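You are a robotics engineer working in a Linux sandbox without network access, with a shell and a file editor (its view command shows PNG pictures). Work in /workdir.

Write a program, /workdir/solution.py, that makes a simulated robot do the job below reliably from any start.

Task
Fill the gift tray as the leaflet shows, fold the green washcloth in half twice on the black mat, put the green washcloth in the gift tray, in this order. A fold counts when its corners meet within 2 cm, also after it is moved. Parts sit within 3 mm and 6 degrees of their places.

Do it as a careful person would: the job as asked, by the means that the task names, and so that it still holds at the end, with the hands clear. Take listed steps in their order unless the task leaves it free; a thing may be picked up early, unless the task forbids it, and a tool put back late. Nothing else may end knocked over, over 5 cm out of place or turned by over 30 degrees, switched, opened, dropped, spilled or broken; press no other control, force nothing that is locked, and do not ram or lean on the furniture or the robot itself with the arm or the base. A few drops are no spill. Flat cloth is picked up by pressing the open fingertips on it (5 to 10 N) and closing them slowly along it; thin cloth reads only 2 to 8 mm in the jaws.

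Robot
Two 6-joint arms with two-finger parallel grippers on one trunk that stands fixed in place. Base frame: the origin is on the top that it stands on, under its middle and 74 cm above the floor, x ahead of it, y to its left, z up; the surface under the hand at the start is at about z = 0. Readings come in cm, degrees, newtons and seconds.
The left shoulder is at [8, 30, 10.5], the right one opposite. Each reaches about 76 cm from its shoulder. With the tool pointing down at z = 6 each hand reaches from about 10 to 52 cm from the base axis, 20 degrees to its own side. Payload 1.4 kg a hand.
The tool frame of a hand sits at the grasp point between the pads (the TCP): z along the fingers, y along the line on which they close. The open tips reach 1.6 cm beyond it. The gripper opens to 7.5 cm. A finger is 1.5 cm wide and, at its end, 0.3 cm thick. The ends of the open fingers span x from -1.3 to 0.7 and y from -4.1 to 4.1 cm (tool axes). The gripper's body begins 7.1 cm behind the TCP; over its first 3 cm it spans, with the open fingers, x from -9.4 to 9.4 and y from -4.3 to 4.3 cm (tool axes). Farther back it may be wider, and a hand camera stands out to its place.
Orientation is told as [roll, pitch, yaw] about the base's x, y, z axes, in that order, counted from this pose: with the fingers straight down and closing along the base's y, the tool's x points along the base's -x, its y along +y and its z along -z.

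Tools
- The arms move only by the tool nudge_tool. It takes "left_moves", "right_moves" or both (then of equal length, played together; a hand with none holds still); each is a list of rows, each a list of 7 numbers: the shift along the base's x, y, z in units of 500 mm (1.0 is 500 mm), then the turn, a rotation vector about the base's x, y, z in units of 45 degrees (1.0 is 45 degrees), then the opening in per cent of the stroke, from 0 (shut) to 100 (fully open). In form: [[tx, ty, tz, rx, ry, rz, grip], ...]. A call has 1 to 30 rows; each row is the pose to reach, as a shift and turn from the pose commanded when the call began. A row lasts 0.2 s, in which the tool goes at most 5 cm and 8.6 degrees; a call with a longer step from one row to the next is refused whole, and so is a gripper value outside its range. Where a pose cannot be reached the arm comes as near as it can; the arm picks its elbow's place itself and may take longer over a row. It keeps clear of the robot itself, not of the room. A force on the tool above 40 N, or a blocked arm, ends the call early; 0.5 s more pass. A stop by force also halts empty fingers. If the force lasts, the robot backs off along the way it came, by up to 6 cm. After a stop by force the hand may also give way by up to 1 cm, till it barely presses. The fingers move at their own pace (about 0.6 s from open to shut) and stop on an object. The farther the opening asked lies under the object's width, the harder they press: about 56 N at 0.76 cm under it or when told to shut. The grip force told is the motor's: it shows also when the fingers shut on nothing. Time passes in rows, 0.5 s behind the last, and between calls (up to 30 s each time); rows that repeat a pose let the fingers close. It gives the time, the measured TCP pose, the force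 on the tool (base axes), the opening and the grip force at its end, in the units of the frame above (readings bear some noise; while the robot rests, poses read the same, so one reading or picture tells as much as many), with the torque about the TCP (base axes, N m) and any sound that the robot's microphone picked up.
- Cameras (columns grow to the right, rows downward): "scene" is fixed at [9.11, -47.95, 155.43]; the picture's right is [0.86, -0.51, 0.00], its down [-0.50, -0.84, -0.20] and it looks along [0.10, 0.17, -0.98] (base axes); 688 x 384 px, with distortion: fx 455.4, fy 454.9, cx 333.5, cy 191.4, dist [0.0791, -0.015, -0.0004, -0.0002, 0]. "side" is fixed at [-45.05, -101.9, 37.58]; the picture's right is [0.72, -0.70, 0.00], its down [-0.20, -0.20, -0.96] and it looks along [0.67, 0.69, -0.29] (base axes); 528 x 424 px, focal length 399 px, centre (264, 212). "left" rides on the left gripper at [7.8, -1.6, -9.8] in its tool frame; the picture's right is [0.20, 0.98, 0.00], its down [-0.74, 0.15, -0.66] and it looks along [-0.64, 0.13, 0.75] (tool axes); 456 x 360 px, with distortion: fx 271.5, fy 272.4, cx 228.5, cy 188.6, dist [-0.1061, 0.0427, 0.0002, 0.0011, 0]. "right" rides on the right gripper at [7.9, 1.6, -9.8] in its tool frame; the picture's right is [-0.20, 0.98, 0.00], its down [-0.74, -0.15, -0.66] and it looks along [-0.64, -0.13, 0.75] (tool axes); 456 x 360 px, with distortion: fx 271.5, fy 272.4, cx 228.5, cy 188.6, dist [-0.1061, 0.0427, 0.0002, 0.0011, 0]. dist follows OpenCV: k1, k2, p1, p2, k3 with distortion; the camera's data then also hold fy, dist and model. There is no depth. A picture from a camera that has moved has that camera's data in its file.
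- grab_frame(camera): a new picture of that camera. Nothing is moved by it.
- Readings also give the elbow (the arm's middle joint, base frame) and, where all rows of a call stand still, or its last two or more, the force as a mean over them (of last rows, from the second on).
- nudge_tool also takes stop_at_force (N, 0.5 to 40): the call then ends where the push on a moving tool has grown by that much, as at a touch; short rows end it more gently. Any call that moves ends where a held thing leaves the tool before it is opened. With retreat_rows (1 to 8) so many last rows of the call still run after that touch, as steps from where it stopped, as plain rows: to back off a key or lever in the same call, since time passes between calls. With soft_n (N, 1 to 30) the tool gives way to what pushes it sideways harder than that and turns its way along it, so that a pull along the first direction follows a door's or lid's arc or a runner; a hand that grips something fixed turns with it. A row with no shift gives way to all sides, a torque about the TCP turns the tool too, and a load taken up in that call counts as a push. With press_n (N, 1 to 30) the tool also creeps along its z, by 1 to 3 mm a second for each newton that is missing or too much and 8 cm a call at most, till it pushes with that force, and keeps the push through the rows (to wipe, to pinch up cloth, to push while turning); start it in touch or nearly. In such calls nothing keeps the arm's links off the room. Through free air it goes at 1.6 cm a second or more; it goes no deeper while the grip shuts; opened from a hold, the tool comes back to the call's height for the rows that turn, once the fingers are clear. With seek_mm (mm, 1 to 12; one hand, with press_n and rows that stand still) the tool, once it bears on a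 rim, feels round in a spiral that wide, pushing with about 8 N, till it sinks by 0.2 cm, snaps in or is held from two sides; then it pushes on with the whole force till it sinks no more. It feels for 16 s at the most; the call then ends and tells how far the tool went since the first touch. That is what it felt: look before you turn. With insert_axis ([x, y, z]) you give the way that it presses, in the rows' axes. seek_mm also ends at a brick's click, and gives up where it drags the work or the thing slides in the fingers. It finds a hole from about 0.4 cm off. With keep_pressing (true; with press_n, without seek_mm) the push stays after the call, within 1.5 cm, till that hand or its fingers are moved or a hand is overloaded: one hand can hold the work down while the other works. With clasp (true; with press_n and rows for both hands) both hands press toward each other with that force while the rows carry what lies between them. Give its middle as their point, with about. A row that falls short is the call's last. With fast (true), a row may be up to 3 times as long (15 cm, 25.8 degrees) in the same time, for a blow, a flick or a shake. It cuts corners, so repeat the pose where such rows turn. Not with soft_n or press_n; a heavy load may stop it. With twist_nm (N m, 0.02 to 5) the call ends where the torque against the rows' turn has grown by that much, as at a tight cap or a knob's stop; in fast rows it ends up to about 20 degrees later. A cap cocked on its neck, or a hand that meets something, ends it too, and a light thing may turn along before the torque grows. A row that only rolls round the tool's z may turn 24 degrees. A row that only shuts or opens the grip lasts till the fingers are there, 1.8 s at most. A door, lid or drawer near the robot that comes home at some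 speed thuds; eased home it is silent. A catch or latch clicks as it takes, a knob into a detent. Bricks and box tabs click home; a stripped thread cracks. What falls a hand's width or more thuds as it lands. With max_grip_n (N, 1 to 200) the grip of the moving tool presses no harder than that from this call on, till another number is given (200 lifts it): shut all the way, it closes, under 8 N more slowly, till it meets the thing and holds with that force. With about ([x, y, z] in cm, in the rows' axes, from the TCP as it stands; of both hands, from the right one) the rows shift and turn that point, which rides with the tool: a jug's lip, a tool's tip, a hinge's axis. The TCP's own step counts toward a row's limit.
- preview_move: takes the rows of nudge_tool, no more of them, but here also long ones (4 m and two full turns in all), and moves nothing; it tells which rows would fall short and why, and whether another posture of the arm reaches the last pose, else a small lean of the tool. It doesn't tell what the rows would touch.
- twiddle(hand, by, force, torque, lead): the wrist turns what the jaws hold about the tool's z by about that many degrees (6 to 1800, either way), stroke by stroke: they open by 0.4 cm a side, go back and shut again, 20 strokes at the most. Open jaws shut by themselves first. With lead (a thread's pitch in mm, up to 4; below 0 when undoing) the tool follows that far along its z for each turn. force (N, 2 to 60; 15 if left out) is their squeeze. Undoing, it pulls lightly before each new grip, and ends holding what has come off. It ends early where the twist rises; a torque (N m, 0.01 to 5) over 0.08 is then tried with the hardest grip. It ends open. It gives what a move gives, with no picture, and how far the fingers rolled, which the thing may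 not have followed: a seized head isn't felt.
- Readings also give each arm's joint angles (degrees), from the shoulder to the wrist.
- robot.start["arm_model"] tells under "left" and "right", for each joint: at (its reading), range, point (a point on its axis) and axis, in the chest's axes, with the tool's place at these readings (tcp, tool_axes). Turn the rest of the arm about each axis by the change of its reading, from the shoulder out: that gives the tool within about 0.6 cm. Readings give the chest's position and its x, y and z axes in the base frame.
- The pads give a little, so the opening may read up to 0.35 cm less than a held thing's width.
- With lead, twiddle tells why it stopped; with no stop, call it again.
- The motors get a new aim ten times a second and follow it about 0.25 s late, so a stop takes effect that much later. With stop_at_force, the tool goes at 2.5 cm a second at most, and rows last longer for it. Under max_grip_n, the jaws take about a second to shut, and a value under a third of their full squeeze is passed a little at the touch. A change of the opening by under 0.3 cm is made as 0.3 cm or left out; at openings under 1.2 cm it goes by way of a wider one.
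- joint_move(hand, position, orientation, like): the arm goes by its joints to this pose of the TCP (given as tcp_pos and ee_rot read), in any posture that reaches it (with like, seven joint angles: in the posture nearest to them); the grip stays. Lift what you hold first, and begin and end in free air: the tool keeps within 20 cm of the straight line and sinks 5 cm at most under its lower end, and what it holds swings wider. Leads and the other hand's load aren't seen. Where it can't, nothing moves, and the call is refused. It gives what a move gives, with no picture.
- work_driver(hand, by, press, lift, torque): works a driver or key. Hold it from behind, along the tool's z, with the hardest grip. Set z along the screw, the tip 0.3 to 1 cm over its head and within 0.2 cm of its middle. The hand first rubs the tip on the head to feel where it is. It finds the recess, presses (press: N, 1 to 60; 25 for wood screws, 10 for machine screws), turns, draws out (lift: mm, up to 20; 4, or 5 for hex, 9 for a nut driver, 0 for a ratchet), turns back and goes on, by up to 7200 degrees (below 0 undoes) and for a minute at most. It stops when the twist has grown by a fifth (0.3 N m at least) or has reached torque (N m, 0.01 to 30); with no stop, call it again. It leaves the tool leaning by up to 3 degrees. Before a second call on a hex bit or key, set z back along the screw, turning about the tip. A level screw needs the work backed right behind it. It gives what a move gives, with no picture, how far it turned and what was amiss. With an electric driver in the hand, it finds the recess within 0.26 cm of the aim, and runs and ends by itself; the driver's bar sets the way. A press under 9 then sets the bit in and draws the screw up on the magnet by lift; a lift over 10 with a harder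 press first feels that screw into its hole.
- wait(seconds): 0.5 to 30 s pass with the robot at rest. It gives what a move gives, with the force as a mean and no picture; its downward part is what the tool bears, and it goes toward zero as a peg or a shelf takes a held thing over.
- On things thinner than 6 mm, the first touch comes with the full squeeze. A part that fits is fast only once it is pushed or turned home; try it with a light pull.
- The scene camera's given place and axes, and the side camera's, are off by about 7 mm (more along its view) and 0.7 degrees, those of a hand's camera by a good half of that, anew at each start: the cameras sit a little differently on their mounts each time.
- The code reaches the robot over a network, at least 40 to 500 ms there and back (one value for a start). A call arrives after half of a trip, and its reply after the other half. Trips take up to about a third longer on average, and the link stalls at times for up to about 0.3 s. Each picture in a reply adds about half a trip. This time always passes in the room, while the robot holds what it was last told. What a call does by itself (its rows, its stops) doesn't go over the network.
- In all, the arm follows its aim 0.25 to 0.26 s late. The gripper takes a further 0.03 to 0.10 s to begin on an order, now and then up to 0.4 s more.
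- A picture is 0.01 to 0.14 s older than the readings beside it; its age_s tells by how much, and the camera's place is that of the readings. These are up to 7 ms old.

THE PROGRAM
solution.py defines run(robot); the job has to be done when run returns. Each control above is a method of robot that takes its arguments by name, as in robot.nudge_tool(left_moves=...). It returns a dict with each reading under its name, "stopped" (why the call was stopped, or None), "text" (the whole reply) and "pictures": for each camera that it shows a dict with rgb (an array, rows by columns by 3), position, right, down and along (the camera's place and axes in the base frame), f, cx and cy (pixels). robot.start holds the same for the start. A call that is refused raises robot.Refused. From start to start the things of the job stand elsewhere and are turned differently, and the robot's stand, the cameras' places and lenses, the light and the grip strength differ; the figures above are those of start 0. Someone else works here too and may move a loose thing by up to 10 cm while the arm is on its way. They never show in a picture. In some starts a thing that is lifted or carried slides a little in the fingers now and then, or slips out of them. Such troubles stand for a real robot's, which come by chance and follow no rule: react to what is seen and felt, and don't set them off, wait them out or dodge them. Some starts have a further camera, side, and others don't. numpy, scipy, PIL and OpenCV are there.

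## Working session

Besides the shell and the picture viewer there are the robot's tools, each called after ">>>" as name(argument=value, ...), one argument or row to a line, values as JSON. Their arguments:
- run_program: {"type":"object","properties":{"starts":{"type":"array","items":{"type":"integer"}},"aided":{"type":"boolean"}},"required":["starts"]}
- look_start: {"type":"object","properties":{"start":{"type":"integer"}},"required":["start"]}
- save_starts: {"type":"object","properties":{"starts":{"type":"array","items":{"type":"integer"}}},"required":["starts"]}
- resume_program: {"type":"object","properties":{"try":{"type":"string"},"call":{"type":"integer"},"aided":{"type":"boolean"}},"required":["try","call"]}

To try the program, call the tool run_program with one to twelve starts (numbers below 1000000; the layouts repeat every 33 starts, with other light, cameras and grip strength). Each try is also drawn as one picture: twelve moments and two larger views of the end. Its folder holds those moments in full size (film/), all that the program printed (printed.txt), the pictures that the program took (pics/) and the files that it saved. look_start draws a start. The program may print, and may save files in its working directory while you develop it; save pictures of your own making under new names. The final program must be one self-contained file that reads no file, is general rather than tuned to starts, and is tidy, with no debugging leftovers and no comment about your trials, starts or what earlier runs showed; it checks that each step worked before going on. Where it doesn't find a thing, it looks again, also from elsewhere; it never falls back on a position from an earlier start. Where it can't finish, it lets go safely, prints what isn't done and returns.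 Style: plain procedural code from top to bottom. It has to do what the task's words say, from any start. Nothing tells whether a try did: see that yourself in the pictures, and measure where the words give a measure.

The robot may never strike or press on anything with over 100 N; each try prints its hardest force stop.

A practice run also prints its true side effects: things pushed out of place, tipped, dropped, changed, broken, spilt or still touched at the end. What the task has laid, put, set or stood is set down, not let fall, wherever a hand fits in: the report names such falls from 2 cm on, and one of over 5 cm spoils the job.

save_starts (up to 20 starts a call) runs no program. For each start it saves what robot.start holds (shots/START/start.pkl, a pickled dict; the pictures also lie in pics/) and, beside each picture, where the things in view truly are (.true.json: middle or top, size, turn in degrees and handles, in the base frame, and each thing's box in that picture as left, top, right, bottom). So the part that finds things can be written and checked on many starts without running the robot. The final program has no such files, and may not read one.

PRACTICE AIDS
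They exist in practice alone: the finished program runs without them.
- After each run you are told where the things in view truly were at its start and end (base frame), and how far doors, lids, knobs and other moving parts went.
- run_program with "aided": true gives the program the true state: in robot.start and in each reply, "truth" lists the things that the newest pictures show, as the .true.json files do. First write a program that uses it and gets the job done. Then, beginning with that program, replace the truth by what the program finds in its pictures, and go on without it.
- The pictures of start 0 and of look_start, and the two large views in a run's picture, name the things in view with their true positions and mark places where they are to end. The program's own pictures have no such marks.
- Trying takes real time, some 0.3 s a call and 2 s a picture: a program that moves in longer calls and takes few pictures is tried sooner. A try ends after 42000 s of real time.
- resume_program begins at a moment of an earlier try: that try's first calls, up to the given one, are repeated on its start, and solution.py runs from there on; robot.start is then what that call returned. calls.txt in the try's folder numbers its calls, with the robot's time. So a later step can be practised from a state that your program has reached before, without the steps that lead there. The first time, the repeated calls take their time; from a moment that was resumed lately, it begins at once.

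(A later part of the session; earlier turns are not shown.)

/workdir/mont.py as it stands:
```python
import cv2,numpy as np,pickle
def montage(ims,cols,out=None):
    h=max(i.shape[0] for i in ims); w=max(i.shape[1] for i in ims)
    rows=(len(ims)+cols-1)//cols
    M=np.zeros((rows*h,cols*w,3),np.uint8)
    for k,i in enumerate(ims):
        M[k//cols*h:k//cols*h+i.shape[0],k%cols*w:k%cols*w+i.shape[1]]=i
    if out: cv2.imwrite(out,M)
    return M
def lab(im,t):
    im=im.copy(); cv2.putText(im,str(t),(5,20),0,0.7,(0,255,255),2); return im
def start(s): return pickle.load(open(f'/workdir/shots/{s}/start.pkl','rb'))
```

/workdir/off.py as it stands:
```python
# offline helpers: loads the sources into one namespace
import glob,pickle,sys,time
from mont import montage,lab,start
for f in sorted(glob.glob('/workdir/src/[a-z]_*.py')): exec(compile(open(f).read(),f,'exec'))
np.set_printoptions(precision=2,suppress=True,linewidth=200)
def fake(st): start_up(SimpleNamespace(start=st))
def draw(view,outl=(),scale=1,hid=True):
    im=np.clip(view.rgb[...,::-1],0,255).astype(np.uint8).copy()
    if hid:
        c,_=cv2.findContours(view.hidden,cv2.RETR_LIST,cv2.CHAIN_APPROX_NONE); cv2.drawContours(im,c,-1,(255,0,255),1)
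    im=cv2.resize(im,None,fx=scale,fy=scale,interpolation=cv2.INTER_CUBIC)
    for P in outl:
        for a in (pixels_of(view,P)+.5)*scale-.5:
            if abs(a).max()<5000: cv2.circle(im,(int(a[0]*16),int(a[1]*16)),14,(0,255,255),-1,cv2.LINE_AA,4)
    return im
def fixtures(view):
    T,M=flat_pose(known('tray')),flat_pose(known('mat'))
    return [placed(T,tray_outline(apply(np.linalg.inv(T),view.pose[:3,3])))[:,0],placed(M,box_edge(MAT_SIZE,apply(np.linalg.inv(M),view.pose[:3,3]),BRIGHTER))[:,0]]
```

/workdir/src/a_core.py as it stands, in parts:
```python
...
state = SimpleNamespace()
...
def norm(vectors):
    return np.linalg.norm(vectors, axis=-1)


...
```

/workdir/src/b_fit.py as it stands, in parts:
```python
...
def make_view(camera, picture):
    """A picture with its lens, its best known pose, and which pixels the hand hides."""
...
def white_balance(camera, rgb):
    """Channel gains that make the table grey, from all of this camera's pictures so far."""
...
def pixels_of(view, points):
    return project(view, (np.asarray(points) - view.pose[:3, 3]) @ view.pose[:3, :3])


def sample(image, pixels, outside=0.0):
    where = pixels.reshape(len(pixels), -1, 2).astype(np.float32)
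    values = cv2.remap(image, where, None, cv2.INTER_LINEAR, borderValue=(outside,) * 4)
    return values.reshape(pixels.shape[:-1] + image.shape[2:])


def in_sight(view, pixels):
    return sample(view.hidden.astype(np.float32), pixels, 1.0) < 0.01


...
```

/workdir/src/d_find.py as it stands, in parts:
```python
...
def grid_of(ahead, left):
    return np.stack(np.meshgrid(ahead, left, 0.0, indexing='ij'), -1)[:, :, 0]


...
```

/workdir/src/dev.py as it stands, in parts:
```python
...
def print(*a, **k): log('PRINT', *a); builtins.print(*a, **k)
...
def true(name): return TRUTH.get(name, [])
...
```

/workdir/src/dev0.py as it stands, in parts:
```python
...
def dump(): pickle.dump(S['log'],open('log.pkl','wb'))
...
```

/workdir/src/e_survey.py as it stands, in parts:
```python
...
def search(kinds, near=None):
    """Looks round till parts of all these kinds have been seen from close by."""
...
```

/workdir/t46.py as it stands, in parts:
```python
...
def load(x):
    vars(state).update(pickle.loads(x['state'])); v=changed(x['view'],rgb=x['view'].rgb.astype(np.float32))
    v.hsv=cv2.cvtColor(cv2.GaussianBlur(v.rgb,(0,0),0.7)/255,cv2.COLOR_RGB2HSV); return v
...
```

View /workdir/v/a.png

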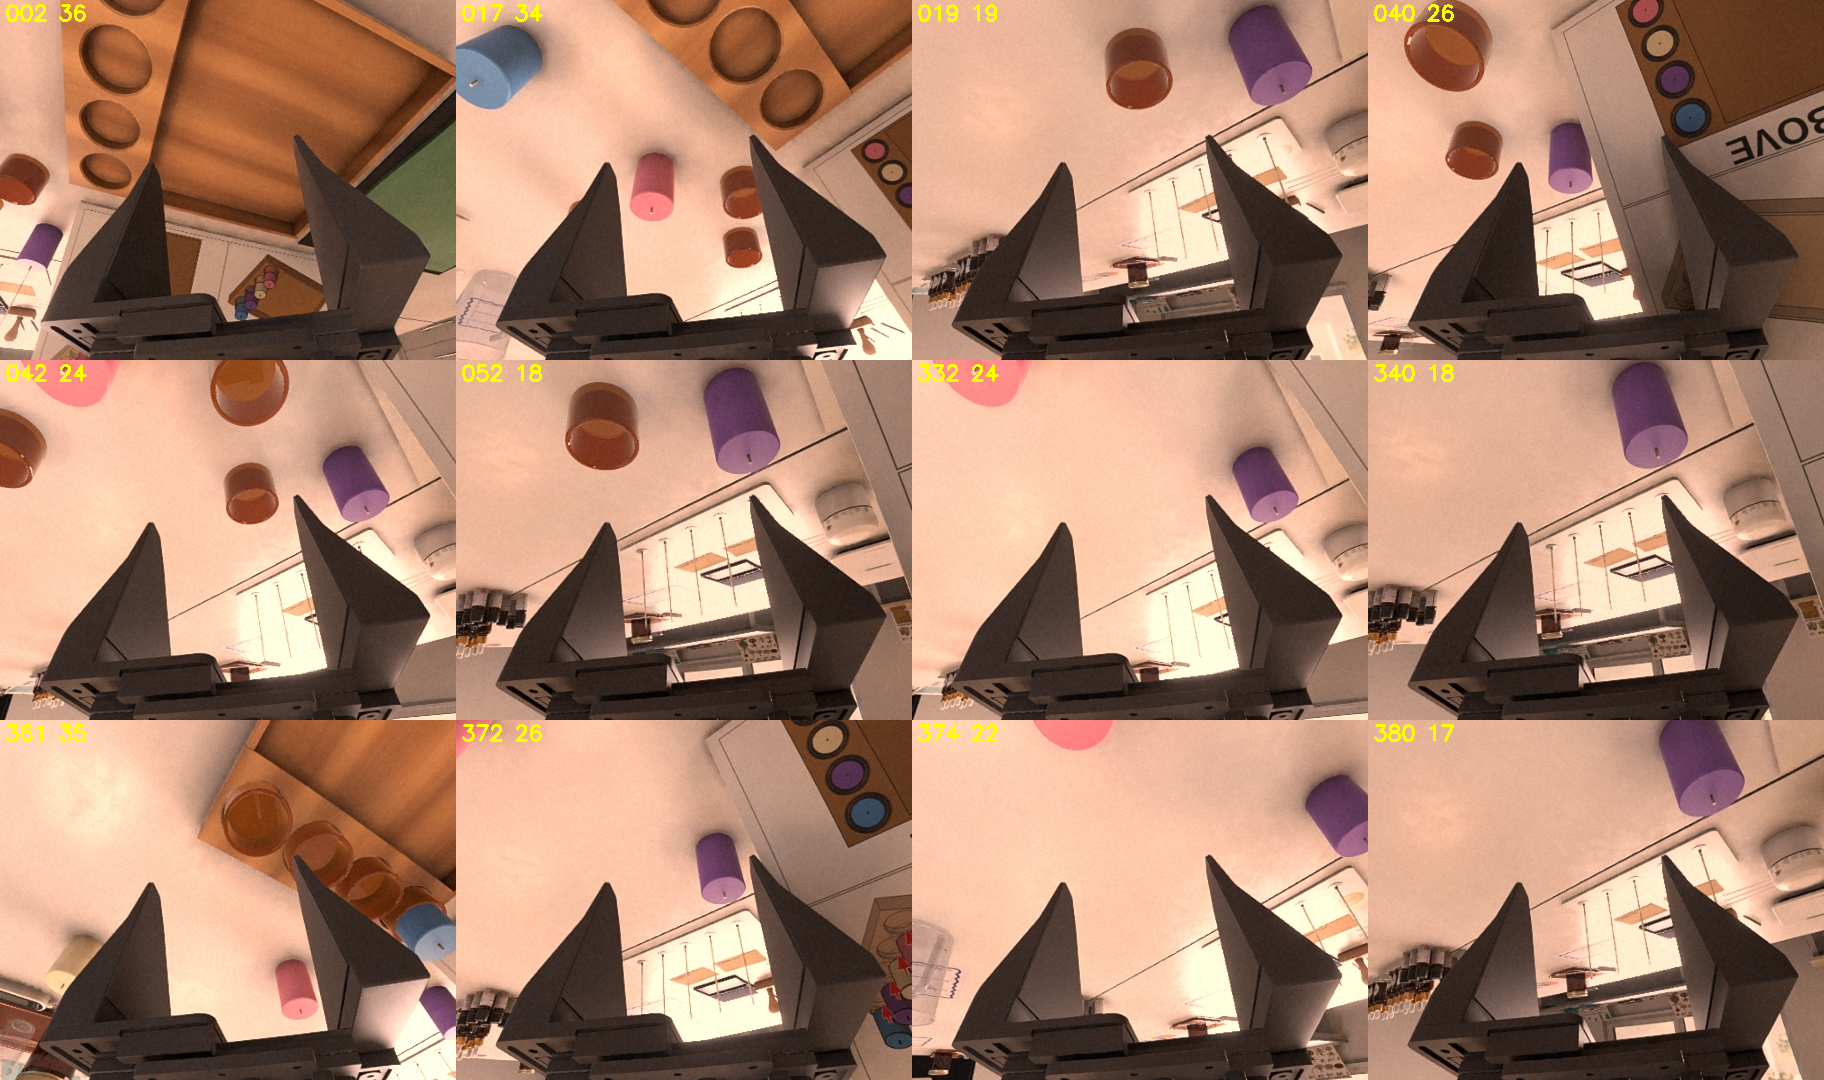

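```bash
cd /workdir; cat > t82.py <<'E'
from off import *
import json
state.greys={}
fs=sorted(glob.glob('runs/030_start408/pics/*_right.png'))
for f in fs:
    rgb=cv2.imread(f)[...,::-1].astype(np.float32)
    g=white_balance('right',rgb)
    n=f.split('/')[-1][:3]
    if n in('000','002','019','052','340','380'):
        j=json.load(open(f[:-3]+'json'))
        px={'019':(355,40),'052':(285,40),'340':(280,40),'380':(335,30)}.get(n)
        s=''
        if px:
            c=rgb[px[1]-5:px[1]+5,px[0]-5:px[0]+5].mean((0,1)); t=rgb[60:100,60:100].mean((0,1))
            s='purple %s hsv %s | table %s'%(c,cv2.cvtColor((c*g/255)[None,None].astype(np.float32),cv2.COLOR_RGB2HSV)[0,0],t)
        print(n,g,len(state.greys['right']),s)
E
python3 t82.py
```

```text
000 [0.96 1.03 1.01] 88 
002 [0.89 1.02 1.12] 141 
019 [0.89 1.01 1.14] 930 purple [90.78 52.41 83.63] hsv [279.68   0.44   0.37] | table [244.45 188.12 158.65]
052 [0.89 1.04 1.1 ] 3140 purple [89.   52.   80.87] hsv [283.37   0.39   0.35] | table [243.72 188.02 158.04]
340 [0.89 1.04 1.1 ] 16104 purple [89.55 51.61 83.04] hsv [282.16   0.41   0.36] | table [237.23 182.6  153.34]
380 [0.89 1.04 1.1 ] 18018 purple [90.98 52.96 84.91] hsv [281.19   0.41   0.36] | table [242.32 185.81 155.54]
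```

```bash
cd /workdir; du -sh runs; ls runs | sed 's/.*start//' | sort -n | uniq | wc -l; ls shots | wc -l; ls shots/5 shots/5/pics; python3 - <<'E'
import pickle
L=pickle.load(open('/workdir/layouts.pkl','rb')); print(type(L)); 
k=list(L)[0] if isinstance(L,dict) else 0
print(L[12])
E
df -h /workdir | tail -1
```

```text
12G	runs
126
40
shots/5:
pics
start.pkl

shots/5/pics:
000_left.json
000_left.png
000_left.true.json
000_right.json
000_right.png
000_right.true.json
000_scene.json
000_scene.png
000_scene.true.json
000_side.json
000_side.png
000_side.true.json
<class 'dict'>
[('glass', 33.2, -68.7), ('pink', 35.1, -57.0), ('glass', 9.2, -55.7), ('cream', 10.8, -66.2), ('glass', 52.0, -59.1), ('purple', 57.1, -51.0), ('glass', 43.8, -52.1), ('blue', 18.9, -55.1)]
/dev/vda        252G   15G   68G  18% /
```

```bash
cd /workdir; cat > t83.py <<'E'
# collect raw colours of table and things per start (right camera, first pictures)
from off import *
import json,os,re
L=pickle.load(open('layouts.pkl','rb'))
best={}
for d in sorted(glob.glob('runs/*_start*')):
    s=int(re.search(r'start(\d+)',d).group(1)); r=int(d[5:8])
    fs=sorted(glob.glob(d+'/pics/*_right.png'))
    if r>=11 and len(fs)>20 and (s not in best or len(fs)>len(best[s])): best[s]=fs
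print(len(best),sorted(best))
pickle.dump(best,open('picsets.pkl','wb'))
fake(start(0))
for s in sorted(best):
    state.greys={}
    tab=[]
    for f in best[s][:14]:
        j=json.load(open(f[:-3]+'json')); j['rgb']=cv2.imread(f)[...,::-1]
        v=make_view('right',j); raw=j['rgb'].astype(np.float32)
        off=30*(s%33 in(13,19,24))
        g=grid_of(np.arange(0,50,2.),np.arange(-70,-50,2.)+off).reshape(-1,3)
        g=g[np.min([norm(g[:,:2]-p[1:]) for p in L[s%33]],0)>7]
        px=pixels_of(v,g); ok=in_sight(v,px[:,None])[:,0]
        tab+=list(sample(cv2.blur(raw,(5,5)),px[ok][:,None])[:,0]) if ok.any() else []
    gain=white_balance('right',raw); tab=np.array(tab)
    if len(tab)<10: print(s,'few'); continue
    med=np.median(tab,0); t=tab[tab.max(1)<250]; true=np.median(t.mean(1,keepdims=True)/t,0)
    print(s,med.round(),'ratio %.2f'%(true.min()/true.max()),'true',true,'got',gain,'err %.3f'%np.ptp(gain/true),'sat %.2f'%(1-len(t)/len(tab)))
E
python3 t83.py > o1.txt; head -1 o1.txt; tail -n +2 o1.txt | awk '{print}' | sort -t'r' -k1 | python3 -c "
import sys,re
L=[l.strip() for l in sys.stdin if 'ratio' in l]
L.sort(key=lambda l:float(re.search(r'ratio (\S+)',l).group(1)))
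print('\n'.join(L[:14])); print()
L.sort(key=lambda l:-float(re.search(r'err (\S+)',l).group(1)))
print('\n'.join(L[:10])); print()
L.sort(key=lambda l:-float(re.search(r'sat (\S+)',l).group(1)))
print('\n'.join(L[:8]))
"
```

```text
114 [0, 1, 2, 3, 4, 5, 6, 7, 8, 9, 10, 11, 13, 14, 15, 16, 17, 18, 19, 20, 21, 22, 23, 24, 25, 26, 27, 28, 29, 30, 31, 32, 33, 34, 35, 36, 37, 38, 39, 40, 41, 42, 43, 44, 45, 46, 47, 48, 49, 50, 51, 52, 53, 54, 55, 56, 57, 58, 59, 60, 61, 62, 65, 66, 67, 68, 70, 71, 72, 73, 74, 75, 79, 85, 90, 102, 109, 110, 112, 113, 114, 115, 116, 117, 118, 119, 120, 123, 145, 151, 156, 178, 184, 189, 201, 202, 203, 205, 209, 242, 275, 308, 400, 401, 402, 403, 404, 405, 406, 407, 408, 409, 410, 411]
408 [254. 197. 167.] ratio 0.66 true [0.81 1.05 1.23] got [0.89 1.04 1.09] err 0.217 sat 0.63
35 [159. 190. 208.] ratio 0.77 true [1.16 0.98 0.89] got [1.16 0.98 0.89] err 0.001 sat 0.00
203 [241. 217. 201.] ratio 0.84 true [0.91 1.01 1.09] got [0.9  1.01 1.12] err 0.042 sat 0.13
24 [189. 176. 160.] ratio 0.84 true [0.93 0.99 1.1 ] got [0.93 0.99 1.09] err 0.006 sat 0.00
73 [247. 233. 213.] ratio 0.85 true [0.93 0.99 1.09] got [0.93 0.99 1.09] err 0.001 sat 0.46
23 [235. 216. 203.] ratio 0.86 true [0.93 1.01 1.07] got [0.93 1.01 1.07] err 0.001 sat 0.25
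407 [225. 210. 194.] ratio 0.86 true [0.93 1.   1.08] got [0.93 1.   1.08] err 0.006 sat 0.03
120 [212. 198. 184.] ratio 0.87 true [0.93 1.   1.08] got [0.94 1.   1.07] err 0.008 sat 0.01
13 [209. 196. 180.] ratio 0.87 true [0.94 0.99 1.08] got [0.94 0.99 1.07] err 0.016 sat 0.00
41 [199. 195. 174.] ratio 0.87 true [0.95 0.97 1.09] got [0.95 0.97 1.09] err 0.006 sat 0.02
46 [198. 185. 171.] ratio 0.87 true [0.93 1.   1.08] got [0.94 1.   1.07] err 0.010 sat 0.00
22 [199. 192. 177.] ratio 0.88 true [0.95 0.99 1.08] got [0.95 0.99 1.07] err 0.007 sat 0.01
29 [172. 187. 197.] ratio 0.88 true [1.07 0.99 0.95] got [1.08 0.99 0.94] err 0.010 sat 0.03
60 [254. 251. 237.] ratio 0.88 true [0.94 1.   1.07] got [0.94 1.   1.07] err 0.003 sat 0.78

408 [254. 197. 167.] ratio 0.66 true [0.81 1.05 1.23] got [0.89 1.04 1.09] err 0.217 sat 0.63
5 [179. 177. 166.] ratio 0.92 true [0.97 0.98 1.05] got [0.95 0.98 1.08] err 0.056 sat 0.00
201 [226. 216. 205.] ratio 0.91 true [0.96 1.   1.05] got [0.93 0.99 1.09] err 0.053 sat 0.00
8 [192. 196. 199.] ratio 0.97 true [1.02 1.   0.98] got [1.   0.99 1.01] err 0.048 sat 0.01
2 [213. 208. 200.] ratio 0.94 true [0.97 1.   1.03] got [0.95 1.   1.06] err 0.047 sat 0.00
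6 [193. 188. 182.] ratio 0.94 true [0.97 1.   1.03] got [0.95 0.99 1.06] err 0.046 sat 0.00
203 [241. 217. 201.] ratio 0.84 true [0.91 1.01 1.09] got [0.9  1.01 1.12] err 0.042 sat 0.13
275 [184. 193. 193.] ratio 0.95 true [1.04 0.99 0.98] got [1.02 0.98 1.  ] err 0.027 sat 0.00
405 [212. 205. 194.] ratio 0.92 true [0.96 0.99 1.05] got [0.97 0.99 1.04] err 0.026 sat 0.02
205 [169. 163. 154.] ratio 0.93 true [0.97 0.99 1.04] got [0.96 0.99 1.06] err 0.026 sat 0.00

60 [254. 251. 237.] ratio 0.88 true [0.94 1.   1.07] got [0.94 1.   1.07] err 0.003 sat 0.78
401 [254. 253. 240.] ratio 0.90 true [0.95 1.   1.06] got [0.95 1.   1.06] err 0.007 sat 0.77
408 [254. 197. 167.] ratio 0.66 true [0.81 1.05 1.23] got [0.89 1.04 1.09] err 0.217 sat 0.63
73 [247. 233. 213.] ratio 0.85 true [0.93 0.99 1.09] got [0.93 0.99 1.09] err 0.001 sat 0.46
28 [247. 245. 239.] ratio 0.96 true [0.98 0.99 1.02] got [0.98 0.99 1.03] err 0.007 sat 0.40
23 [235. 216. 203.] ratio 0.86 true [0.93 1.01 1.07] got [0.93 1.01 1.07] err 0.001 sat 0.25
411 [225. 216. 204.] ratio 0.91 true [0.96 0.99 1.05] got [0.96 0.99 1.05] err 0.016 sat 0.23
308 [213. 213. 219.] ratio 0.97 true [1.01 1.01 0.98] got [1.   1.01 0.99] err 0.023 sat 0.17
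```

>>> save_starts(
  starts=[2000,2001,2002,2003,2004,2005,2006,2007,2008,2009,2010,2011,2012,2013,2014,2015,2016,2017,2018,2019],
)

```text
shots/2000: start.pkl, pics/000_scene.true.json, pics/000_right.true.json, pics/000_left.true.json, pics/000_side.true.json
shots/2001: start.pkl, pics/000_scene.true.json, pics/000_right.true.json, pics/000_left.true.json, pics/000_side.true.json
shots/2002: start.pkl, pics/000_scene.true.json, pics/000_right.true.json, pics/000_left.true.json, pics/000_side.true.json
shots/2003: start.pkl, pics/000_scene.true.json, pics/000_right.true.json, pics/000_left.true.json, pics/000_side.true.json
shots/2004: start.pkl, pics/000_scene.true.json, pics/000_right.true.json, pics/000_left.true.json, pics/000_side.true.json
shots/2005: start.pkl, pics/000_scene.true.json, pics/000_right.true.json, pics/000_left.true.json, pics/000_side.true.json
shots/2006: start.pkl, pics/000_scene.true.json, pics/000_right.true.json, pics/000_left.true.json, pics/000_side.true.json
shots/2007: start.pkl, pics/000_scene.true.json, pics/000_right.true.json, pics/000_left.true.json, pics/000_side.true.json
shots/2008: start.pkl, pics/000_scene.true.json, pics/000_right.true.json, pics/000_left.true.json, pics/000_side.true.json
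shots/2009: start.pkl, pics/000_scene.true.json, pics/000_right.true.json, pics/000_left.true.json, pics/000_side.true.json
shots/2010: start.pkl, pics/000_scene.true.json, pics/000_right.true.json, pics/000_left.true.json, pics/000_side.true.json
shots/2011: start.pkl, pics/000_scene.true.json, pics/000_right.true.json, pics/000_left.true.json, pics/000_side.true.json
shots/2012: start.pkl, pics/000_scene.true.json, pics/000_right.true.json, pics/000_left.true.json, pics/000_side.true.json
shots/2013: start.pkl, pics/000_scene.true.json, pics/000_right.true.json, pics/000_left.true.json, pics/000_side.true.json
shots/2014: start.pkl, pics/000_scene.true.json, pics/000_right.true.json, pics/000_left.true.json, pics/000_side.true.json
shots/2015: start.pkl, pics/000_scene.true.json, pics/000_right.true.json, pics/000_left.true.json, pics/000_side.true.json
shots/2016: start.pkl, pics/000_scene.true.json, pics/000_right.true.json, pics/000_left.true.json, pics/000_side.true.json
shots/2017: start.pkl, pics/000_scene.true.json, pics/000_right.true.json, pics/000_left.true.json, pics/000_side.true.json
shots/2018: start.pkl, pics/000_scene.true.json, pics/000_right.true.json, pics/000_left.true.json, pics/000_side.true.json
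shots/2019: start.pkl, pics/000_scene.true.json, pics/000_right.true.json, pics/000_left.true.json, pics/000_side.true.json
```

```bash
cd /workdir; cat src/g_cloth.py
```

```text
# ---------------------------------------------------------------- seeing the washcloth
# The cloth's corners are listed near left, near right, far right, far left.

def nearest_hand(point):
    return min(SIDE, key=lambda hand: norm(point - state.base[hand]))


def rest_pose(hand):
    return eased(hand, [tool_pose(state.base[hand] * FLAT + [24, 0, 14], 0, 10)])[0]


def at_rest(hand):
    return norm(hand_pose(hand)[:3, 3] - rest_pose(hand)[:3, 3]) < 3


def rest(hands):
    """Lifts these hands out of the way, in front of their shoulders."""
    for hand in hands:
        if not at_rest(hand):
            travel({hand: rest_pose(hand)})


def work_alone(hand):
    rest([other for other in SIDE if other != hand])


def look_down_on(point, hand, turn):
    work_alone(hand)
    offset = (point - state.base[hand]) * FLAT
    short = np.interp(norm(offset), [20, 40], [0, 2.5])
    poses = eased(hand, tool_pose(point * FLAT - short * unit(offset) + 12 * UP,
                                  heading(hand, point) + turn + np.array([0, 25, -25])))
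    return look_from(hand, poses[np.minimum(clearance(hand, poses, OPEN), 1.5).argmax()])


def footprint(view, grid, layers):
    """Which of these places on the ground are under the cloth, and which are in sight."""
    pixels = [pixels_of(view, grid + height * UP) for height in (0.05, PILE_HEIGHT[layers] + 0.05)]
    green = np.min([sample(paint(view, 'cloth'), where) for where in pixels], 0) > 0.5
    seen = np.all([in_sight(view, where) for where in pixels], 0)
    _, labels, stats, _ = cv2.connectedComponentsWithStats(
        cv2.morphologyEx((green & seen).astype(np.uint8), cv2.MORPH_OPEN, np.ones((3, 3))))
    return (labels > 0) & (stats[labels, cv2.CC_STAT_AREA] > 150), seen


def outermost(view, grid, outward, layers):
    """The cloth's outermost point among these places, and whether it is in plain sight."""
    cloth, seen = footprint(view, grid, layers)
    if not cloth.any():
        return None, False
    reach = np.where(cloth, grid @ outward, -np.inf)
    point = grid[reach > reach.max() - 0.1].mean(0) + 0.05 * outward
    inside = reach.max() < (grid @ outward).max() - 0.5
    return point, inside and seen[norm(grid - point) < 0.7].all()


def corner_near(view, guess, outward, layers, reach):
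    steps = np.linspace(-reach, reach, int(20 * reach) + 1)
    corner, sure = outermost(view, guess + grid_of(steps, steps), outward, layers)
    return corner, sure and abs(corner - guess).max() < reach - 0.5


def find_corner(guess, outward, layers, hand):
    for turn in (0, 30, -30, 0, 30):
        view = look_down_on(guess, hand, turn)
        corner, sure = corner_near(view, guess, outward, layers, 8)
        if view.registered and sure:
            return corner
        if not view.registered:
            doubt_tray(1.0)
        if corner is None:
            guess = guess - 6 * outward
        elif view.registered:
            guess = corner
    raise GiveUp('a corner of the washcloth is not to be seen')


def see_cloth(guesses, layers):
    """Looks down on each corner of the cloth and returns them; a bad fold shows as a long side."""
    found = np.zeros((4, 3))
    for hand in sorted(SIDE, key=at_rest):
        for k, outward in enumerate(diagonals_of(guesses)):
            if nearest_hand(guesses[k]) == hand:
                found[k] = from_mat(find_corner(guesses[k], outward, layers, hand))
    log('SEEN', layers, (found + TRUE_MAT())[:, :2].ravel(), sides_of(found), cloth_truth())
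    sides = sides_of(found)
    if (sides > 1.06 * PILE_SIDES[layers]).any() or (sides < PILE_SIDES[layers] - 4.5).any():
        raise GiveUp(f'the washcloth does not lie square: its sides are {sides.round(1)} cm')
    return on_mat(found)


def axes_of(corners):
    """The cloth's directions away from the robot and to its left."""
    ahead, left = CORNER_SIGNS[:, :2].T @ corners * FLAT
    ahead = unit(unit(ahead) + np.cross(unit(left), UP))
    return ahead, np.cross(UP, ahead)


def diagonals_of(corners):
    return unit(CORNER_SIGNS[:, :2] @ np.array(axes_of(corners)))


def sides_of(corners):
    """The lengths of the near, right, far and left side."""
    return norm(corners - np.roll(corners, -1, 0))


# ---------------------------------------------------------------- handling the washcloth

def turned(direction, angle):
    return Rotation.from_rotvec(UP * angle, degrees=True).apply(direction)


def tips_pose(point, inward, side, lean, tilt=0.0):
    """The hand with its tips on the point, closing along inward and facing to one side of it.

    The tilt lifts the inner finger.
    """
    level = tool_pose(point, yaw_of(inward) + 90 * side, lean)[..., :3, :3]
    turn = Rotation.from_rotvec(np.cross(inward, UP) * tilt, degrees=True).as_matrix() @ level
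    return make_pose(point - TIP * turn[..., 2], turn)


def tips_of(hand):
    return apply(hand_pose(hand), [0, 0, TIP])


def pinch_pose(pinch, gap, height=0.0):
    """The hand at this gap, with the inner finger on the cloth and the outer one on the mat."""
    style, gap = pinch.style, max(gap, 0.8)
    tilt = min(np.arcsin(min(style.pile / gap, 1)), np.radians(style.tilt))
    rise = max(gap / 2 * np.sin(tilt), 0.6 * style.pile - gap / 2 * np.sin(tilt))
    back = gap / 2 * np.cos(tilt) - pinch.lead * (pinch.opening - gap)
    return tips_pose(pinch.inner - back * pinch.inward + (height + rise) * UP,
                     pinch.inward, pinch.side, pinch.lean, np.degrees(tilt))


def margin_at(edge, inward, style):
    """How far beside the cloth the outer finger can stand without hooking the mat's edge."""
    margins = np.arange(0.45, style.margin + 0.01, 0.05)
    fits = (abs(from_mat(edge - margins[:, None] * inward)) < MAT_SIZE / 2 - 0.45)[:, :2].all(1)
    return margins[fits].max(initial=margins[0])


def landing(pinch):
    """Where the tips go, and their direction there, to lay the source corner on the target."""
    offset, inward = pinch.inner - pinch.source, pinch.inward
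    if pinch.folds:
        way = unit(pinch.target - pinch.source)
        offset, inward = offset - 2 * (offset @ way) * way, 2 * (inward @ way) * way - inward
    else:
        offset, inward = turned(offset, pinch.turn), turned(inward, pinch.turn)
    return pinch.target + offset + pinch.shift, inward


def plan_pinch(hand, layers, edge, inward, attempt, **aims):
    """How the hand best stands to pinch the cloth at this point of its edge and to lay it down.

    It reaches further in after a miss, and where the outstretched arm gives way more.
    With little room on the mat it comes down wider, by a spare, so as to miss loose layers.
    """
    style, leans = PINCHES[layers], np.arange(-12, 43, 3)
    radial = along_yaw(heading(hand, edge))
    stretch = np.interp((edge - state.base[hand]) @ radial, [45, 62], [0, 1])
    extra = max(0.2 * attempt, STRETCHED.depth * stretch)
    aims['shift'] += STRETCHED.shift * stretch * inward

    def best_lean(*poses):
        poses = np.array(poses)
        room = np.min([clearance(hand, row, style.depth + 1) for row in poses], 0)
        costs = (((leans - style.lean) / 15) ** 2 + 10 * np.maximum(0.8 - room, 0)
                 + 100 * ~reachable(hand, poses).all(0))
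        return leans[costs.argmin()], costs.min()

    options = []
    for side, skew in product((1, -1), (0, 10, -10, 20, -20, 30, -30)):
        way = turned(inward, skew)
        depth = min(style.depth + extra + abs(skew) / 35, OPEN - style.margin)
        margin = margin_at(edge, way, style)
        pinch = SimpleNamespace(
            layers=layers, style=style, edge=edge, inward=way, side=side, lean=leans,
            radial=radial, stretch=stretch, leeway=1.5 + 0.5 * attempt,
            inner=edge + depth * way, opening=depth + margin,
            spare=min(SPARE, OPEN - depth - margin) if margin < SPARE else 0.0,
            lead=style.lead + STRETCHED.lead * stretch - SPLAY * radial @ way, **aims)
        tips, direction = landing(pinch)
        pinch.lean, first = best_lean(pinch_pose(pinch, pinch.opening + 0.8),
                                      pinch_pose(pinch, 0, 1))
        pinch.last_lean, last = best_lean(tips_pose(tips, direction, side, leans),
                                          tips_pose(tips + 2 * UP, direction, side, leans))
        options.append((first + last + (skew / 10) ** 2, pinch))
    cost, pinch = min(options, key=lambda option: option[0])
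    if cost > 100:
        raise GiveUp('the washcloth is out of reach')
    return pinch


def hover(pinches):
    """Brings the open hands just over their edges and measures those anew.

    Returns the pictures, or None if an edge is not where it was seen.
    """
    for hand, pinch in pinches.items():
        if pinch.stretch > 0.5:
            work_alone(hand)
            look_from(hand, shifted(pinch_pose(pinch, pinch.opening, 7), -8 * pinch.radial))
    state.opening.update({hand: pinch.opening + pinch.spare for hand, pinch in pinches.items()})
    travel({hand: eased(hand, [pinch_pose(pinch, state.opening[hand], 3)])[0]
            for hand, pinch in pinches.items()})
    views = {hand: look(hand) for hand in pinches}
    offsets = grid_of(np.linspace(-4, 4, 81), np.linspace(-0.5, 0.5, 11))
    for hand, pinch in pinches.items():
        register(views[hand])
        strip = pinch.edge + offsets @ [pinch.inward, np.cross(UP, pinch.inward), UP]
        edge, sure = outermost(views[hand], strip, -pinch.inward, pinch.layers)
        off = np.inf if edge is None else (edge - pinch.edge) @ pinch.inward
        log('hover', hand, 'lean', pinch.lean, pinch.last_lean, sure, 'off %.2f open %.2f+%.1f' % (off, pinch.opening, pinch.spare), 'reg %.2f %d' % (views[hand].fit.share, views[hand].fit.count))
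        if abs(off) > pinch.leeway:
            return None
        edge = pinch.edge + sure * off * pinch.inward
        depth = finger_gap(hand) - pinch.spare - margin_at(edge, pinch.inward, pinch.style)
        pinch.inner = edge + depth * pinch.inward
    return views


def close_on(pinches, views):
    """Presses the open fingertips on the cloth and sweeps the outer finger to the inner one."""
    goals = {hand: aim(views[hand], pinch_pose(pinch, pinch.opening, 1.0))
             for hand, pinch in pinches.items()}
    if any(pinch.spare for pinch in pinches.values()):
        follow({hand: [aim(views[hand], pinch_pose(pinch, state.opening[hand], 1.0))]
                for hand, pinch in pinches.items()})
        state.opening.update({hand: pinch.opening for hand, pinch in pinches.items()})
    follow({hand: [goal] for hand, goal in goals.items()})
    settle(goals, 0.2)
    force = max(pinch.style.force for pinch in pinches.values())
    press_down(pinches, force, 5, max_grip_n=200)
    log('touch', *[tips_of(hand) - pinch_pose(pinch, pinch.opening)[:3] @ [0, 0, TIP, 1] for hand, pinch in pinches.items()])
    state.opening.update({hand: 0.0 for hand in pinches})
    for _ in range(4):
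        count, rows = max(int((max(map(finger_gap, pinches)) - 1.6) / 0.35), 0), {}
        for hand, pinch in pinches.items():
            gaps = np.linspace(finger_gap(hand), min(finger_gap(hand), 1.6), count + 1)
            poses = np.array([pinch_pose(pinch, gap) for gap in [*gaps, gaps[-1]]])
            rows[hand] = rows_for(poses[0], poses[1:], np.r_[gaps[1:], 0])
        if not nudge(rows, press_n=force, insert_axis=DOWN):
            break
    log('pinched', *[(tips_of(hand) - pinch.inner, finger_gap(hand)) for hand, pinch in pinches.items()])
    log('held', *[dev_look(hand) for hand in pinches], cloth_truth())


def raise_hands(hands):
    follow({hand: eased(hand, [shifted(hand_pose(hand), 7 * UP)]) for hand in hands}, step=2)


def spread_out(hand, inward, style):
    """Lets go with the inner finger standing, so that the outer one smooths the edge flat."""
    gaps = np.linspace(1.3, style.depth + 1, 9)
    state.opening[hand] = gaps[-1]
    nudge({hand: rows_for(np.eye(4), translation(-(gaps[:, None] - 0.8) / 2 * inward), gaps)})
    log('opened', dev_look(hand), cloth_truth())
    raise_hands([hand])


def let_go(pinches):
    for hand, pinch in pinches.items():
        spread_out(hand, pinch.inward, pinch.style)


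def take_cloth(pinches):
    """Pinches the cloth with these hands; if one gets no good hold, all let go again."""
    views = hover(pinches)
    if views is None:
        raise_hands(pinches)
        return False
    close_on(pinches, views)
    if all(pinch.style.gap < finger_gap(hand) < 2 for hand, pinch in pinches.items()):
        return True
    let_go(pinches)
    return False


def progress(paths):
    """The number of the pose on their paths that the hands have come to."""
    return min(norm(path[:, :3, 3] - hand_pose(hand)[:3, 3]).argmin()
               for hand, path in paths.items())


def carry(paths, style, step=3.5):
    """Takes the pinched cloth along these paths; returns whether every hand still holds it."""
    for _ in range(4):
        stopped = follow(paths, step)
        if min(finger_gap(hand) for hand in paths) < style.hold:
            return False
        if not stopped:
            break
        paths = {hand: path[min(progress(paths) + 1, len(path) - 1):]
                 for hand, path in paths.items()}
    return True


def lift_off(hands):
    """Opens the fingers a little and draws them up out of the cloth."""
    lifts, gaps = np.array([0.1, 0.2, 0.3, 1, 2.5, 4.5, 7]), np.array([1.4, 2.2, 3, 3, 3, 3, 3])
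    state.opening.update({hand: gaps[-1] for hand in hands})
    paths = {hand: eased(hand, shifted(hand_pose(hand), lifts[:, None] * UP)) for hand in hands}
    if nudge({hand: rows_for(hand_pose(hand), path, gaps) for hand, path in paths.items()}):
        follow({hand: path[-1:] for hand, path in paths.items()})


def arc_of(hand, pinch, first):
    """The way from the pinch over the cloth to just above the landing."""
    shares = np.linspace(0, 1, 17)[1:, None]
    last = tips_pose(*landing(pinch), pinch.side, pinch.last_lean)
    lifts = np.clip(2.5 * pinch.height * np.minimum(shares, 1 - shares), LAST_DROP, pinch.height)
    return eased(hand, shifted(between(first, last, len(shares)), lifts * UP))


def fold_over(pinches):
    """Lays the pinched edge on the opposite one, which is measured again on the way.

    If a layer slips out of a hand, the edge is laid back and False is returned.
    """
    style = pinches['left'].style
    firsts = {hand: tips_pose(tips_of(hand), pinch.inward, pinch.side, pinch.lean)
              for hand, pinch in pinches.items()}
    arcs = {hand: arc_of(hand, pinch, firsts[hand])[:11] for hand, pinch in pinches.items()}
    if not carry(arcs, style):
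        follow({hand: [*arc[progress(arcs)::-1], firsts[hand]] for hand, arc in arcs.items()})
        let_go(pinches)
        return False
    for hand, pinch in pinches.items():
        view = look(hand)
        if register(view):
            corner, sure = corner_near(view, pinch.target, pinch.outward, pinch.layers, 4)
            log('target', hand, sure, corner is not None and corner - pinch.target)
            if sure:
                drag = (pinch.target - corner) @ pinch.inward
                pinch.target = corner - 0.8 * max(drag - USUAL_DRAG, 0) * pinch.inward
        arcs[hand] = aim(view, arc_of(hand, pinch, firsts[hand])[11:])
    carry(arcs, style)
    settle({hand: arc[-1] for hand, arc in arcs.items()}, 0.2)
    log('above', *[(hand_pose(hand)[:3, 3] - arc[-1, :3, 3], finger_gap(hand)) for hand, arc in arcs.items()])
    sinking = translation(np.outer([0.5, 1], -LAST_DROP * UP))
    nudge({hand: rows_for(np.eye(4), sinking, 0) for hand in pinches})
    log('landed', *[(hand_pose(hand)[:3, 3] - arc[-1, :3, 3] + LAST_DROP * UP, finger_gap(hand)) for hand, arc in arcs.items()])
    log('down', *[dev_look(hand) for hand in pinches], cloth_truth())
    lift_off(list(pinches))
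    return True


def first_fold(corners):
    """Folds the far half onto the near half with both hands; returns the new outline."""
    for attempt in range(PINCH_ATTEMPTS):
        ahead, left = axes_of(corners)
        pinches = {
            hand: plan_pinch(hand, 1, corners[far] - 1.3 * SIDE[hand] * left, -ahead, attempt,
                             folds=True, height=8, source=corners[far], target=corners[near],
                             outward=diagonals_of(corners)[near],
                             shift=np.dot(shift, [ahead, left, UP]))
            for hand, near, far, shift in (('left', 0, 3, [-0.85, -0.95, 1.0]),
                                           ('right', 1, 2, [-0.7, 0.2, 1.0]))}
        if take_cloth(pinches) and fold_over(pinches):
            return see_cloth((corners + corners[[0, 1, 1, 0]]) / 2, 2)
        corners = see_cloth(corners, 1)
    raise GiveUp('the washcloth cannot be pinched')


def second_fold(corners):
    """Folds the left half onto the right half with the left hand; returns the new outline."""
    for attempt in range(PINCH_ATTEMPTS):
        ahead, left = axes_of(corners)
        work_alone('left')
        pinch = plan_pinch('left', 2, corners[0] + 6.1 * ahead, -left, attempt,
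                           folds=True, height=9, source=corners[0], target=corners[1],
                           outward=diagonals_of(corners)[1],
                           shift=np.dot([0.15, 0.05, 1.7], [ahead, left, UP]))
        if take_cloth({'left': pinch}) and fold_over({'left': pinch}):
            return see_cloth((corners + corners[[1, 1, 2, 2]]) / 2, 4)
        corners = see_cloth(corners, 2)
    raise GiveUp('the folded washcloth cannot be pinched')


def lay_in_bay(hand, pinch):
    """Lifts the pinched edge high over the tray's wall and draws it down onto the bay's floor.

    Returns False if the cloth slips out as it is lifted.
    """
    first, (last, inward), height = tips_of(hand), landing(pinch), pinch.height
    across = np.cross(pinch.inward, UP) * ((last - first) @ np.cross(pinch.inward, UP))
    steps = [(first + 0.15 * across, height / 2 + 1, pinch.inward, pinch.style.tilt),
             (first + 0.5 * across - pinch.inward, height, pinch.inward, 20),
             (first + across - 5 * pinch.inward, height, inward, 15),
             (last + 8 * pinch.inward, height, inward, 15),
             (last + 4 * pinch.inward, 0.7 * height + 0.5, inward, 12),
             (last + 1.5 * pinch.inward, 3.2, inward, 8), (last, last[2], inward, 5)]
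    path = eased(hand, [tips_pose(point * FLAT + level * UP, way, pinch.side, pinch.last_lean, tilt)
                        for point, level, way, tilt in steps])
    lifted = carry({hand: path[:4]}, pinch.style, step=2)
    log('aloft', finger_gap(hand), dev_look(hand), cloth_truth())
    if lifted and carry({hand: path[4:]}, pinch.style, step=2):
        press_down([hand], 4, 2)
    log('laid', tips_of(hand) - last, finger_gap(hand), dev_look(hand), cloth_truth())
    spread_out(hand, inward, pinch.style)
    return lifted


def put_in_tray(corners):
    """Takes the folded cloth by its loose corners and lays it in the bay.

    Hanging from that corner it twists, so the hand turns the other way.
    """
    goals = on_tray(BAY_CENTRE + CORNER_SIGNS * 6.7)
    for attempt in range(PINCH_ATTEMPTS):
        ahead, left = axes_of(corners)
        hand = 'right' if norm(corners[1] - state.base['right']) < 35 else 'left'
        work_alone(hand)
        pinch = plan_pinch(hand, 4, corners[1] + 2.4 * ahead, left, attempt,
                           folds=False, height=9, source=corners[1], target=goals[1],
                           turn=tray_yaw() - yaw_of(ahead) - TWIST,
                           shift=0.8 * ahead - 0.3 * left + 1.3 * UP)
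        if take_cloth({hand: pinch}) and lay_in_bay(hand, pinch):
            if to_box(see_cloth(goals, 4), *bay_box()).max() > 1.0:
                raise GiveUp("the washcloth hangs over the bay's wall")
            return
        corners = see_cloth(corners, 4)
    raise GiveUp('the folded washcloth cannot be pinched')
```

>>> save_starts(
  starts=[2020,2021,2022,2023,2024,2025,2026,2027,2028,2029,2030,2031,2032,2033,2034,2035,2036,2037,2038,2039],
)

```text
shots/2020: start.pkl, pics/000_scene.true.json, pics/000_right.true.json, pics/000_left.true.json, pics/000_side.true.json
shots/2021: start.pkl, pics/000_scene.true.json, pics/000_right.true.json, pics/000_left.true.json, pics/000_side.true.json
shots/2022: start.pkl, pics/000_scene.true.json, pics/000_right.true.json, pics/000_left.true.json, pics/000_side.true.json
shots/2023: start.pkl, pics/000_scene.true.json, pics/000_right.true.json, pics/000_left.true.json, pics/000_side.true.json
shots/2024: start.pkl, pics/000_scene.true.json, pics/000_right.true.json, pics/000_left.true.json, pics/000_side.true.json
shots/2025: start.pkl, pics/000_scene.true.json, pics/000_right.true.json, pics/000_left.true.json, pics/000_side.true.json
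shots/2026: start.pkl, pics/000_scene.true.json, pics/000_right.true.json, pics/000_left.true.json, pics/000_side.true.json
shots/2027: start.pkl, pics/000_scene.true.json, pics/000_right.true.json, pics/000_left.true.json, pics/000_side.true.json
shots/2028: start.pkl, pics/000_scene.true.json, pics/000_right.true.json, pics/000_left.true.json, pics/000_side.true.json
shots/2029: start.pkl, pics/000_scene.true.json, pics/000_right.true.json, pics/000_left.true.json, pics/000_side.true.json
shots/2030: start.pkl, pics/000_scene.true.json, pics/000_right.true.json, pics/000_left.true.json, pics/000_side.true.json
shots/2031: start.pkl, pics/000_scene.true.json, pics/000_right.true.json, pics/000_left.true.json, pics/000_side.true.json
shots/2032: start.pkl, pics/000_scene.true.json, pics/000_right.true.json, pics/000_left.true.json, pics/000_side.true.json
shots/2033: start.pkl, pics/000_scene.true.json, pics/000_right.true.json, pics/000_left.true.json, pics/000_side.true.json
shots/2034: start.pkl, pics/000_scene.true.json, pics/000_right.true.json, pics/000_left.true.json, pics/000_side.true.json
shots/2035: start.pkl, pics/000_scene.true.json, pics/000_right.true.json, pics/000_left.true.json, pics/000_side.true.json
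shots/2036: start.pkl, pics/000_scene.true.json, pics/000_right.true.json, pics/000_left.true.json, pics/000_side.true.json
shots/2037: start.pkl, pics/000_scene.true.json, pics/000_right.true.json, pics/000_left.true.json, pics/000_side.true.json
shots/2038: start.pkl, pics/000_scene.true.json, pics/000_right.true.json, pics/000_left.true.json, pics/000_side.true.json
shots/2039: start.pkl, pics/000_scene.true.json, pics/000_right.true.json, pics/000_left.true.json, pics/000_side.true.json
```

>>> save_starts(
  starts=[2040,2041,2042,2043,2044,2045,2046,2047,2048,2049,2050,2051,2052,2053,2054,2055,2056,2057,2058,2059],
)

```text
shots/2040: start.pkl, pics/000_scene.true.json, pics/000_right.true.json, pics/000_left.true.json, pics/000_side.true.json
shots/2041: start.pkl, pics/000_scene.true.json, pics/000_right.true.json, pics/000_left.true.json, pics/000_side.true.json
shots/2042: start.pkl, pics/000_scene.true.json, pics/000_right.true.json, pics/000_left.true.json, pics/000_side.true.json
shots/2043: start.pkl, pics/000_scene.true.json, pics/000_right.true.json, pics/000_left.true.json, pics/000_side.true.json
shots/2044: start.pkl, pics/000_scene.true.json, pics/000_right.true.json, pics/000_left.true.json, pics/000_side.true.json
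shots/2045: start.pkl, pics/000_scene.true.json, pics/000_right.true.json, pics/000_left.true.json, pics/000_side.true.json
shots/2046: start.pkl, pics/000_scene.true.json, pics/000_right.true.json, pics/000_left.true.json, pics/000_side.true.json
shots/2047: start.pkl, pics/000_scene.true.json, pics/000_right.true.json, pics/000_left.true.json, pics/000_side.true.json
shots/2048: start.pkl, pics/000_scene.true.json, pics/000_right.true.json, pics/000_left.true.json, pics/000_side.true.json
shots/2049: start.pkl, pics/000_scene.true.json, pics/000_right.true.json, pics/000_left.true.json, pics/000_side.true.json
shots/2050: start.pkl, pics/000_scene.true.json, pics/000_right.true.json, pics/000_left.true.json, pics/000_side.true.json
shots/2051: start.pkl, pics/000_scene.true.json, pics/000_right.true.json, pics/000_left.true.json, pics/000_side.true.json
shots/2052: start.pkl, pics/000_scene.true.json, pics/000_right.true.json, pics/000_left.true.json, pics/000_side.true.json
shots/2053: start.pkl, pics/000_scene.true.json, pics/000_right.true.json, pics/000_left.true.json, pics/000_side.true.json
shots/2054: start.pkl, pics/000_scene.true.json, pics/000_right.true.json, pics/000_left.true.json, pics/000_side.true.json
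shots/2055: start.pkl, pics/000_scene.true.json, pics/000_right.true.json, pics/000_left.true.json, pics/000_side.true.json
shots/2056: start.pkl, pics/000_scene.true.json, pics/000_right.true.json, pics/000_left.true.json, pics/000_side.true.json
shots/2057: start.pkl, pics/000_scene.true.json, pics/000_right.true.json, pics/000_left.true.json, pics/000_side.true.json
shots/2058: start.pkl, pics/000_scene.true.json, pics/000_right.true.json, pics/000_left.true.json, pics/000_side.true.json
shots/2059: start.pkl, pics/000_scene.true.json, pics/000_right.true.json, pics/000_left.true.json, pics/000_side.true.json
```

>>> save_starts(
  starts=[2060,2061,2062,2063,2064,2065,2066,2067,2068,2069,2070,2071,2072,2073,2074,2075,2076,2077,2078,2079],
)

```text
shots/2060: start.pkl, pics/000_scene.true.json, pics/000_right.true.json, pics/000_left.true.json, pics/000_side.true.json
shots/2061: start.pkl, pics/000_scene.true.json, pics/000_right.true.json, pics/000_left.true.json, pics/000_side.true.json
shots/2062: start.pkl, pics/000_scene.true.json, pics/000_right.true.json, pics/000_left.true.json, pics/000_side.true.json
shots/2063: start.pkl, pics/000_scene.true.json, pics/000_right.true.json, pics/000_left.true.json, pics/000_side.true.json
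shots/2064: start.pkl, pics/000_scene.true.json, pics/000_right.true.json, pics/000_left.true.json, pics/000_side.true.json
shots/2065: start.pkl, pics/000_scene.true.json, pics/000_right.true.json, pics/000_left.true.json, pics/000_side.true.json
shots/2066: start.pkl, pics/000_scene.true.json, pics/000_right.true.json, pics/000_left.true.json, pics/000_side.true.json
shots/2067: start.pkl, pics/000_scene.true.json, pics/000_right.true.json, pics/000_left.true.json, pics/000_side.true.json
shots/2068: start.pkl, pics/000_scene.true.json, pics/000_right.true.json, pics/000_left.true.json, pics/000_side.true.json
shots/2069: start.pkl, pics/000_scene.true.json, pics/000_right.true.json, pics/000_left.true.json, pics/000_side.true.json
shots/2070: start.pkl, pics/000_scene.true.json, pics/000_right.true.json, pics/000_left.true.json, pics/000_side.true.json
shots/2071: start.pkl, pics/000_scene.true.json, pics/000_right.true.json, pics/000_left.true.json, pics/000_side.true.json
shots/2072: start.pkl, pics/000_scene.true.json, pics/000_right.true.json, pics/000_left.true.json, pics/000_side.true.json
shots/2073: start.pkl, pics/000_scene.true.json, pics/000_right.true.json, pics/000_left.true.json, pics/000_side.true.json
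shots/2074: start.pkl, pics/000_scene.true.json, pics/000_right.true.json, pics/000_left.true.json, pics/000_side.true.json
shots/2075: start.pkl, pics/000_scene.true.json, pics/000_right.true.json, pics/000_left.true.json, pics/000_side.true.json
shots/2076: start.pkl, pics/000_scene.true.json, pics/000_right.true.json, pics/000_left.true.json, pics/000_side.true.json
shots/2077: start.pkl, pics/000_scene.true.json, pics/000_right.true.json, pics/000_left.true.json, pics/000_side.true.json
shots/2078: start.pkl, pics/000_scene.true.json, pics/000_right.true.json, pics/000_left.true.json, pics/000_side.true.json
shots/2079: start.pkl, pics/000_scene.true.json, pics/000_right.true.json, pics/000_left.true.json, pics/000_side.true.json
```

>>> save_starts(
  starts=[2080,2081,2082,2083,2084,2085,2086,2087,2088,2089,2090,2091,2092,2093,2094,2095,2096,2097,2098,2099],
)

```text
shots/2080: start.pkl, pics/000_scene.true.json, pics/000_right.true.json, pics/000_left.true.json, pics/000_side.true.json
shots/2081: start.pkl, pics/000_scene.true.json, pics/000_right.true.json, pics/000_left.true.json, pics/000_side.true.json
shots/2082: start.pkl, pics/000_scene.true.json, pics/000_right.true.json, pics/000_left.true.json, pics/000_side.true.json
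shots/2083: start.pkl, pics/000_scene.true.json, pics/000_right.true.json, pics/000_left.true.json, pics/000_side.true.json
shots/2084: start.pkl, pics/000_scene.true.json, pics/000_right.true.json, pics/000_left.true.json, pics/000_side.true.json
shots/2085: start.pkl, pics/000_scene.true.json, pics/000_right.true.json, pics/000_left.true.json, pics/000_side.true.json
shots/2086: start.pkl, pics/000_scene.true.json, pics/000_right.true.json, pics/000_left.true.json, pics/000_side.true.json
shots/2087: start.pkl, pics/000_scene.true.json, pics/000_right.true.json, pics/000_left.true.json, pics/000_side.true.json
shots/2088: start.pkl, pics/000_scene.true.json, pics/000_right.true.json, pics/000_left.true.json, pics/000_side.true.json
shots/2089: start.pkl, pics/000_scene.true.json, pics/000_right.true.json, pics/000_left.true.json, pics/000_side.true.json
shots/2090: start.pkl, pics/000_scene.true.json, pics/000_right.true.json, pics/000_left.true.json, pics/000_side.true.json
shots/2091: start.pkl, pics/000_scene.true.json, pics/000_right.true.json, pics/000_left.true.json, pics/000_side.true.json
shots/2092: start.pkl, pics/000_scene.true.json, pics/000_right.true.json, pics/000_left.true.json, pics/000_side.true.json
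shots/2093: start.pkl, pics/000_scene.true.json, pics/000_right.true.json, pics/000_left.true.json, pics/000_side.true.json
shots/2094: start.pkl, pics/000_scene.true.json, pics/000_right.true.json, pics/000_left.true.json, pics/000_side.true.json
shots/2095: start.pkl, pics/000_scene.true.json, pics/000_right.true.json, pics/000_left.true.json, pics/000_side.true.json
shots/2096: start.pkl, pics/000_scene.true.json, pics/000_right.true.json, pics/000_left.true.json, pics/000_side.true.json
shots/2097: start.pkl, pics/000_scene.true.json, pics/000_right.true.json, pics/000_left.true.json, pics/000_side.true.json
shots/2098: start.pkl, pics/000_scene.true.json, pics/000_right.true.json, pics/000_left.true.json, pics/000_side.true.json
shots/2099: start.pkl, pics/000_scene.true.json, pics/000_right.true.json, pics/000_left.true.json, pics/000_side.true.json
```

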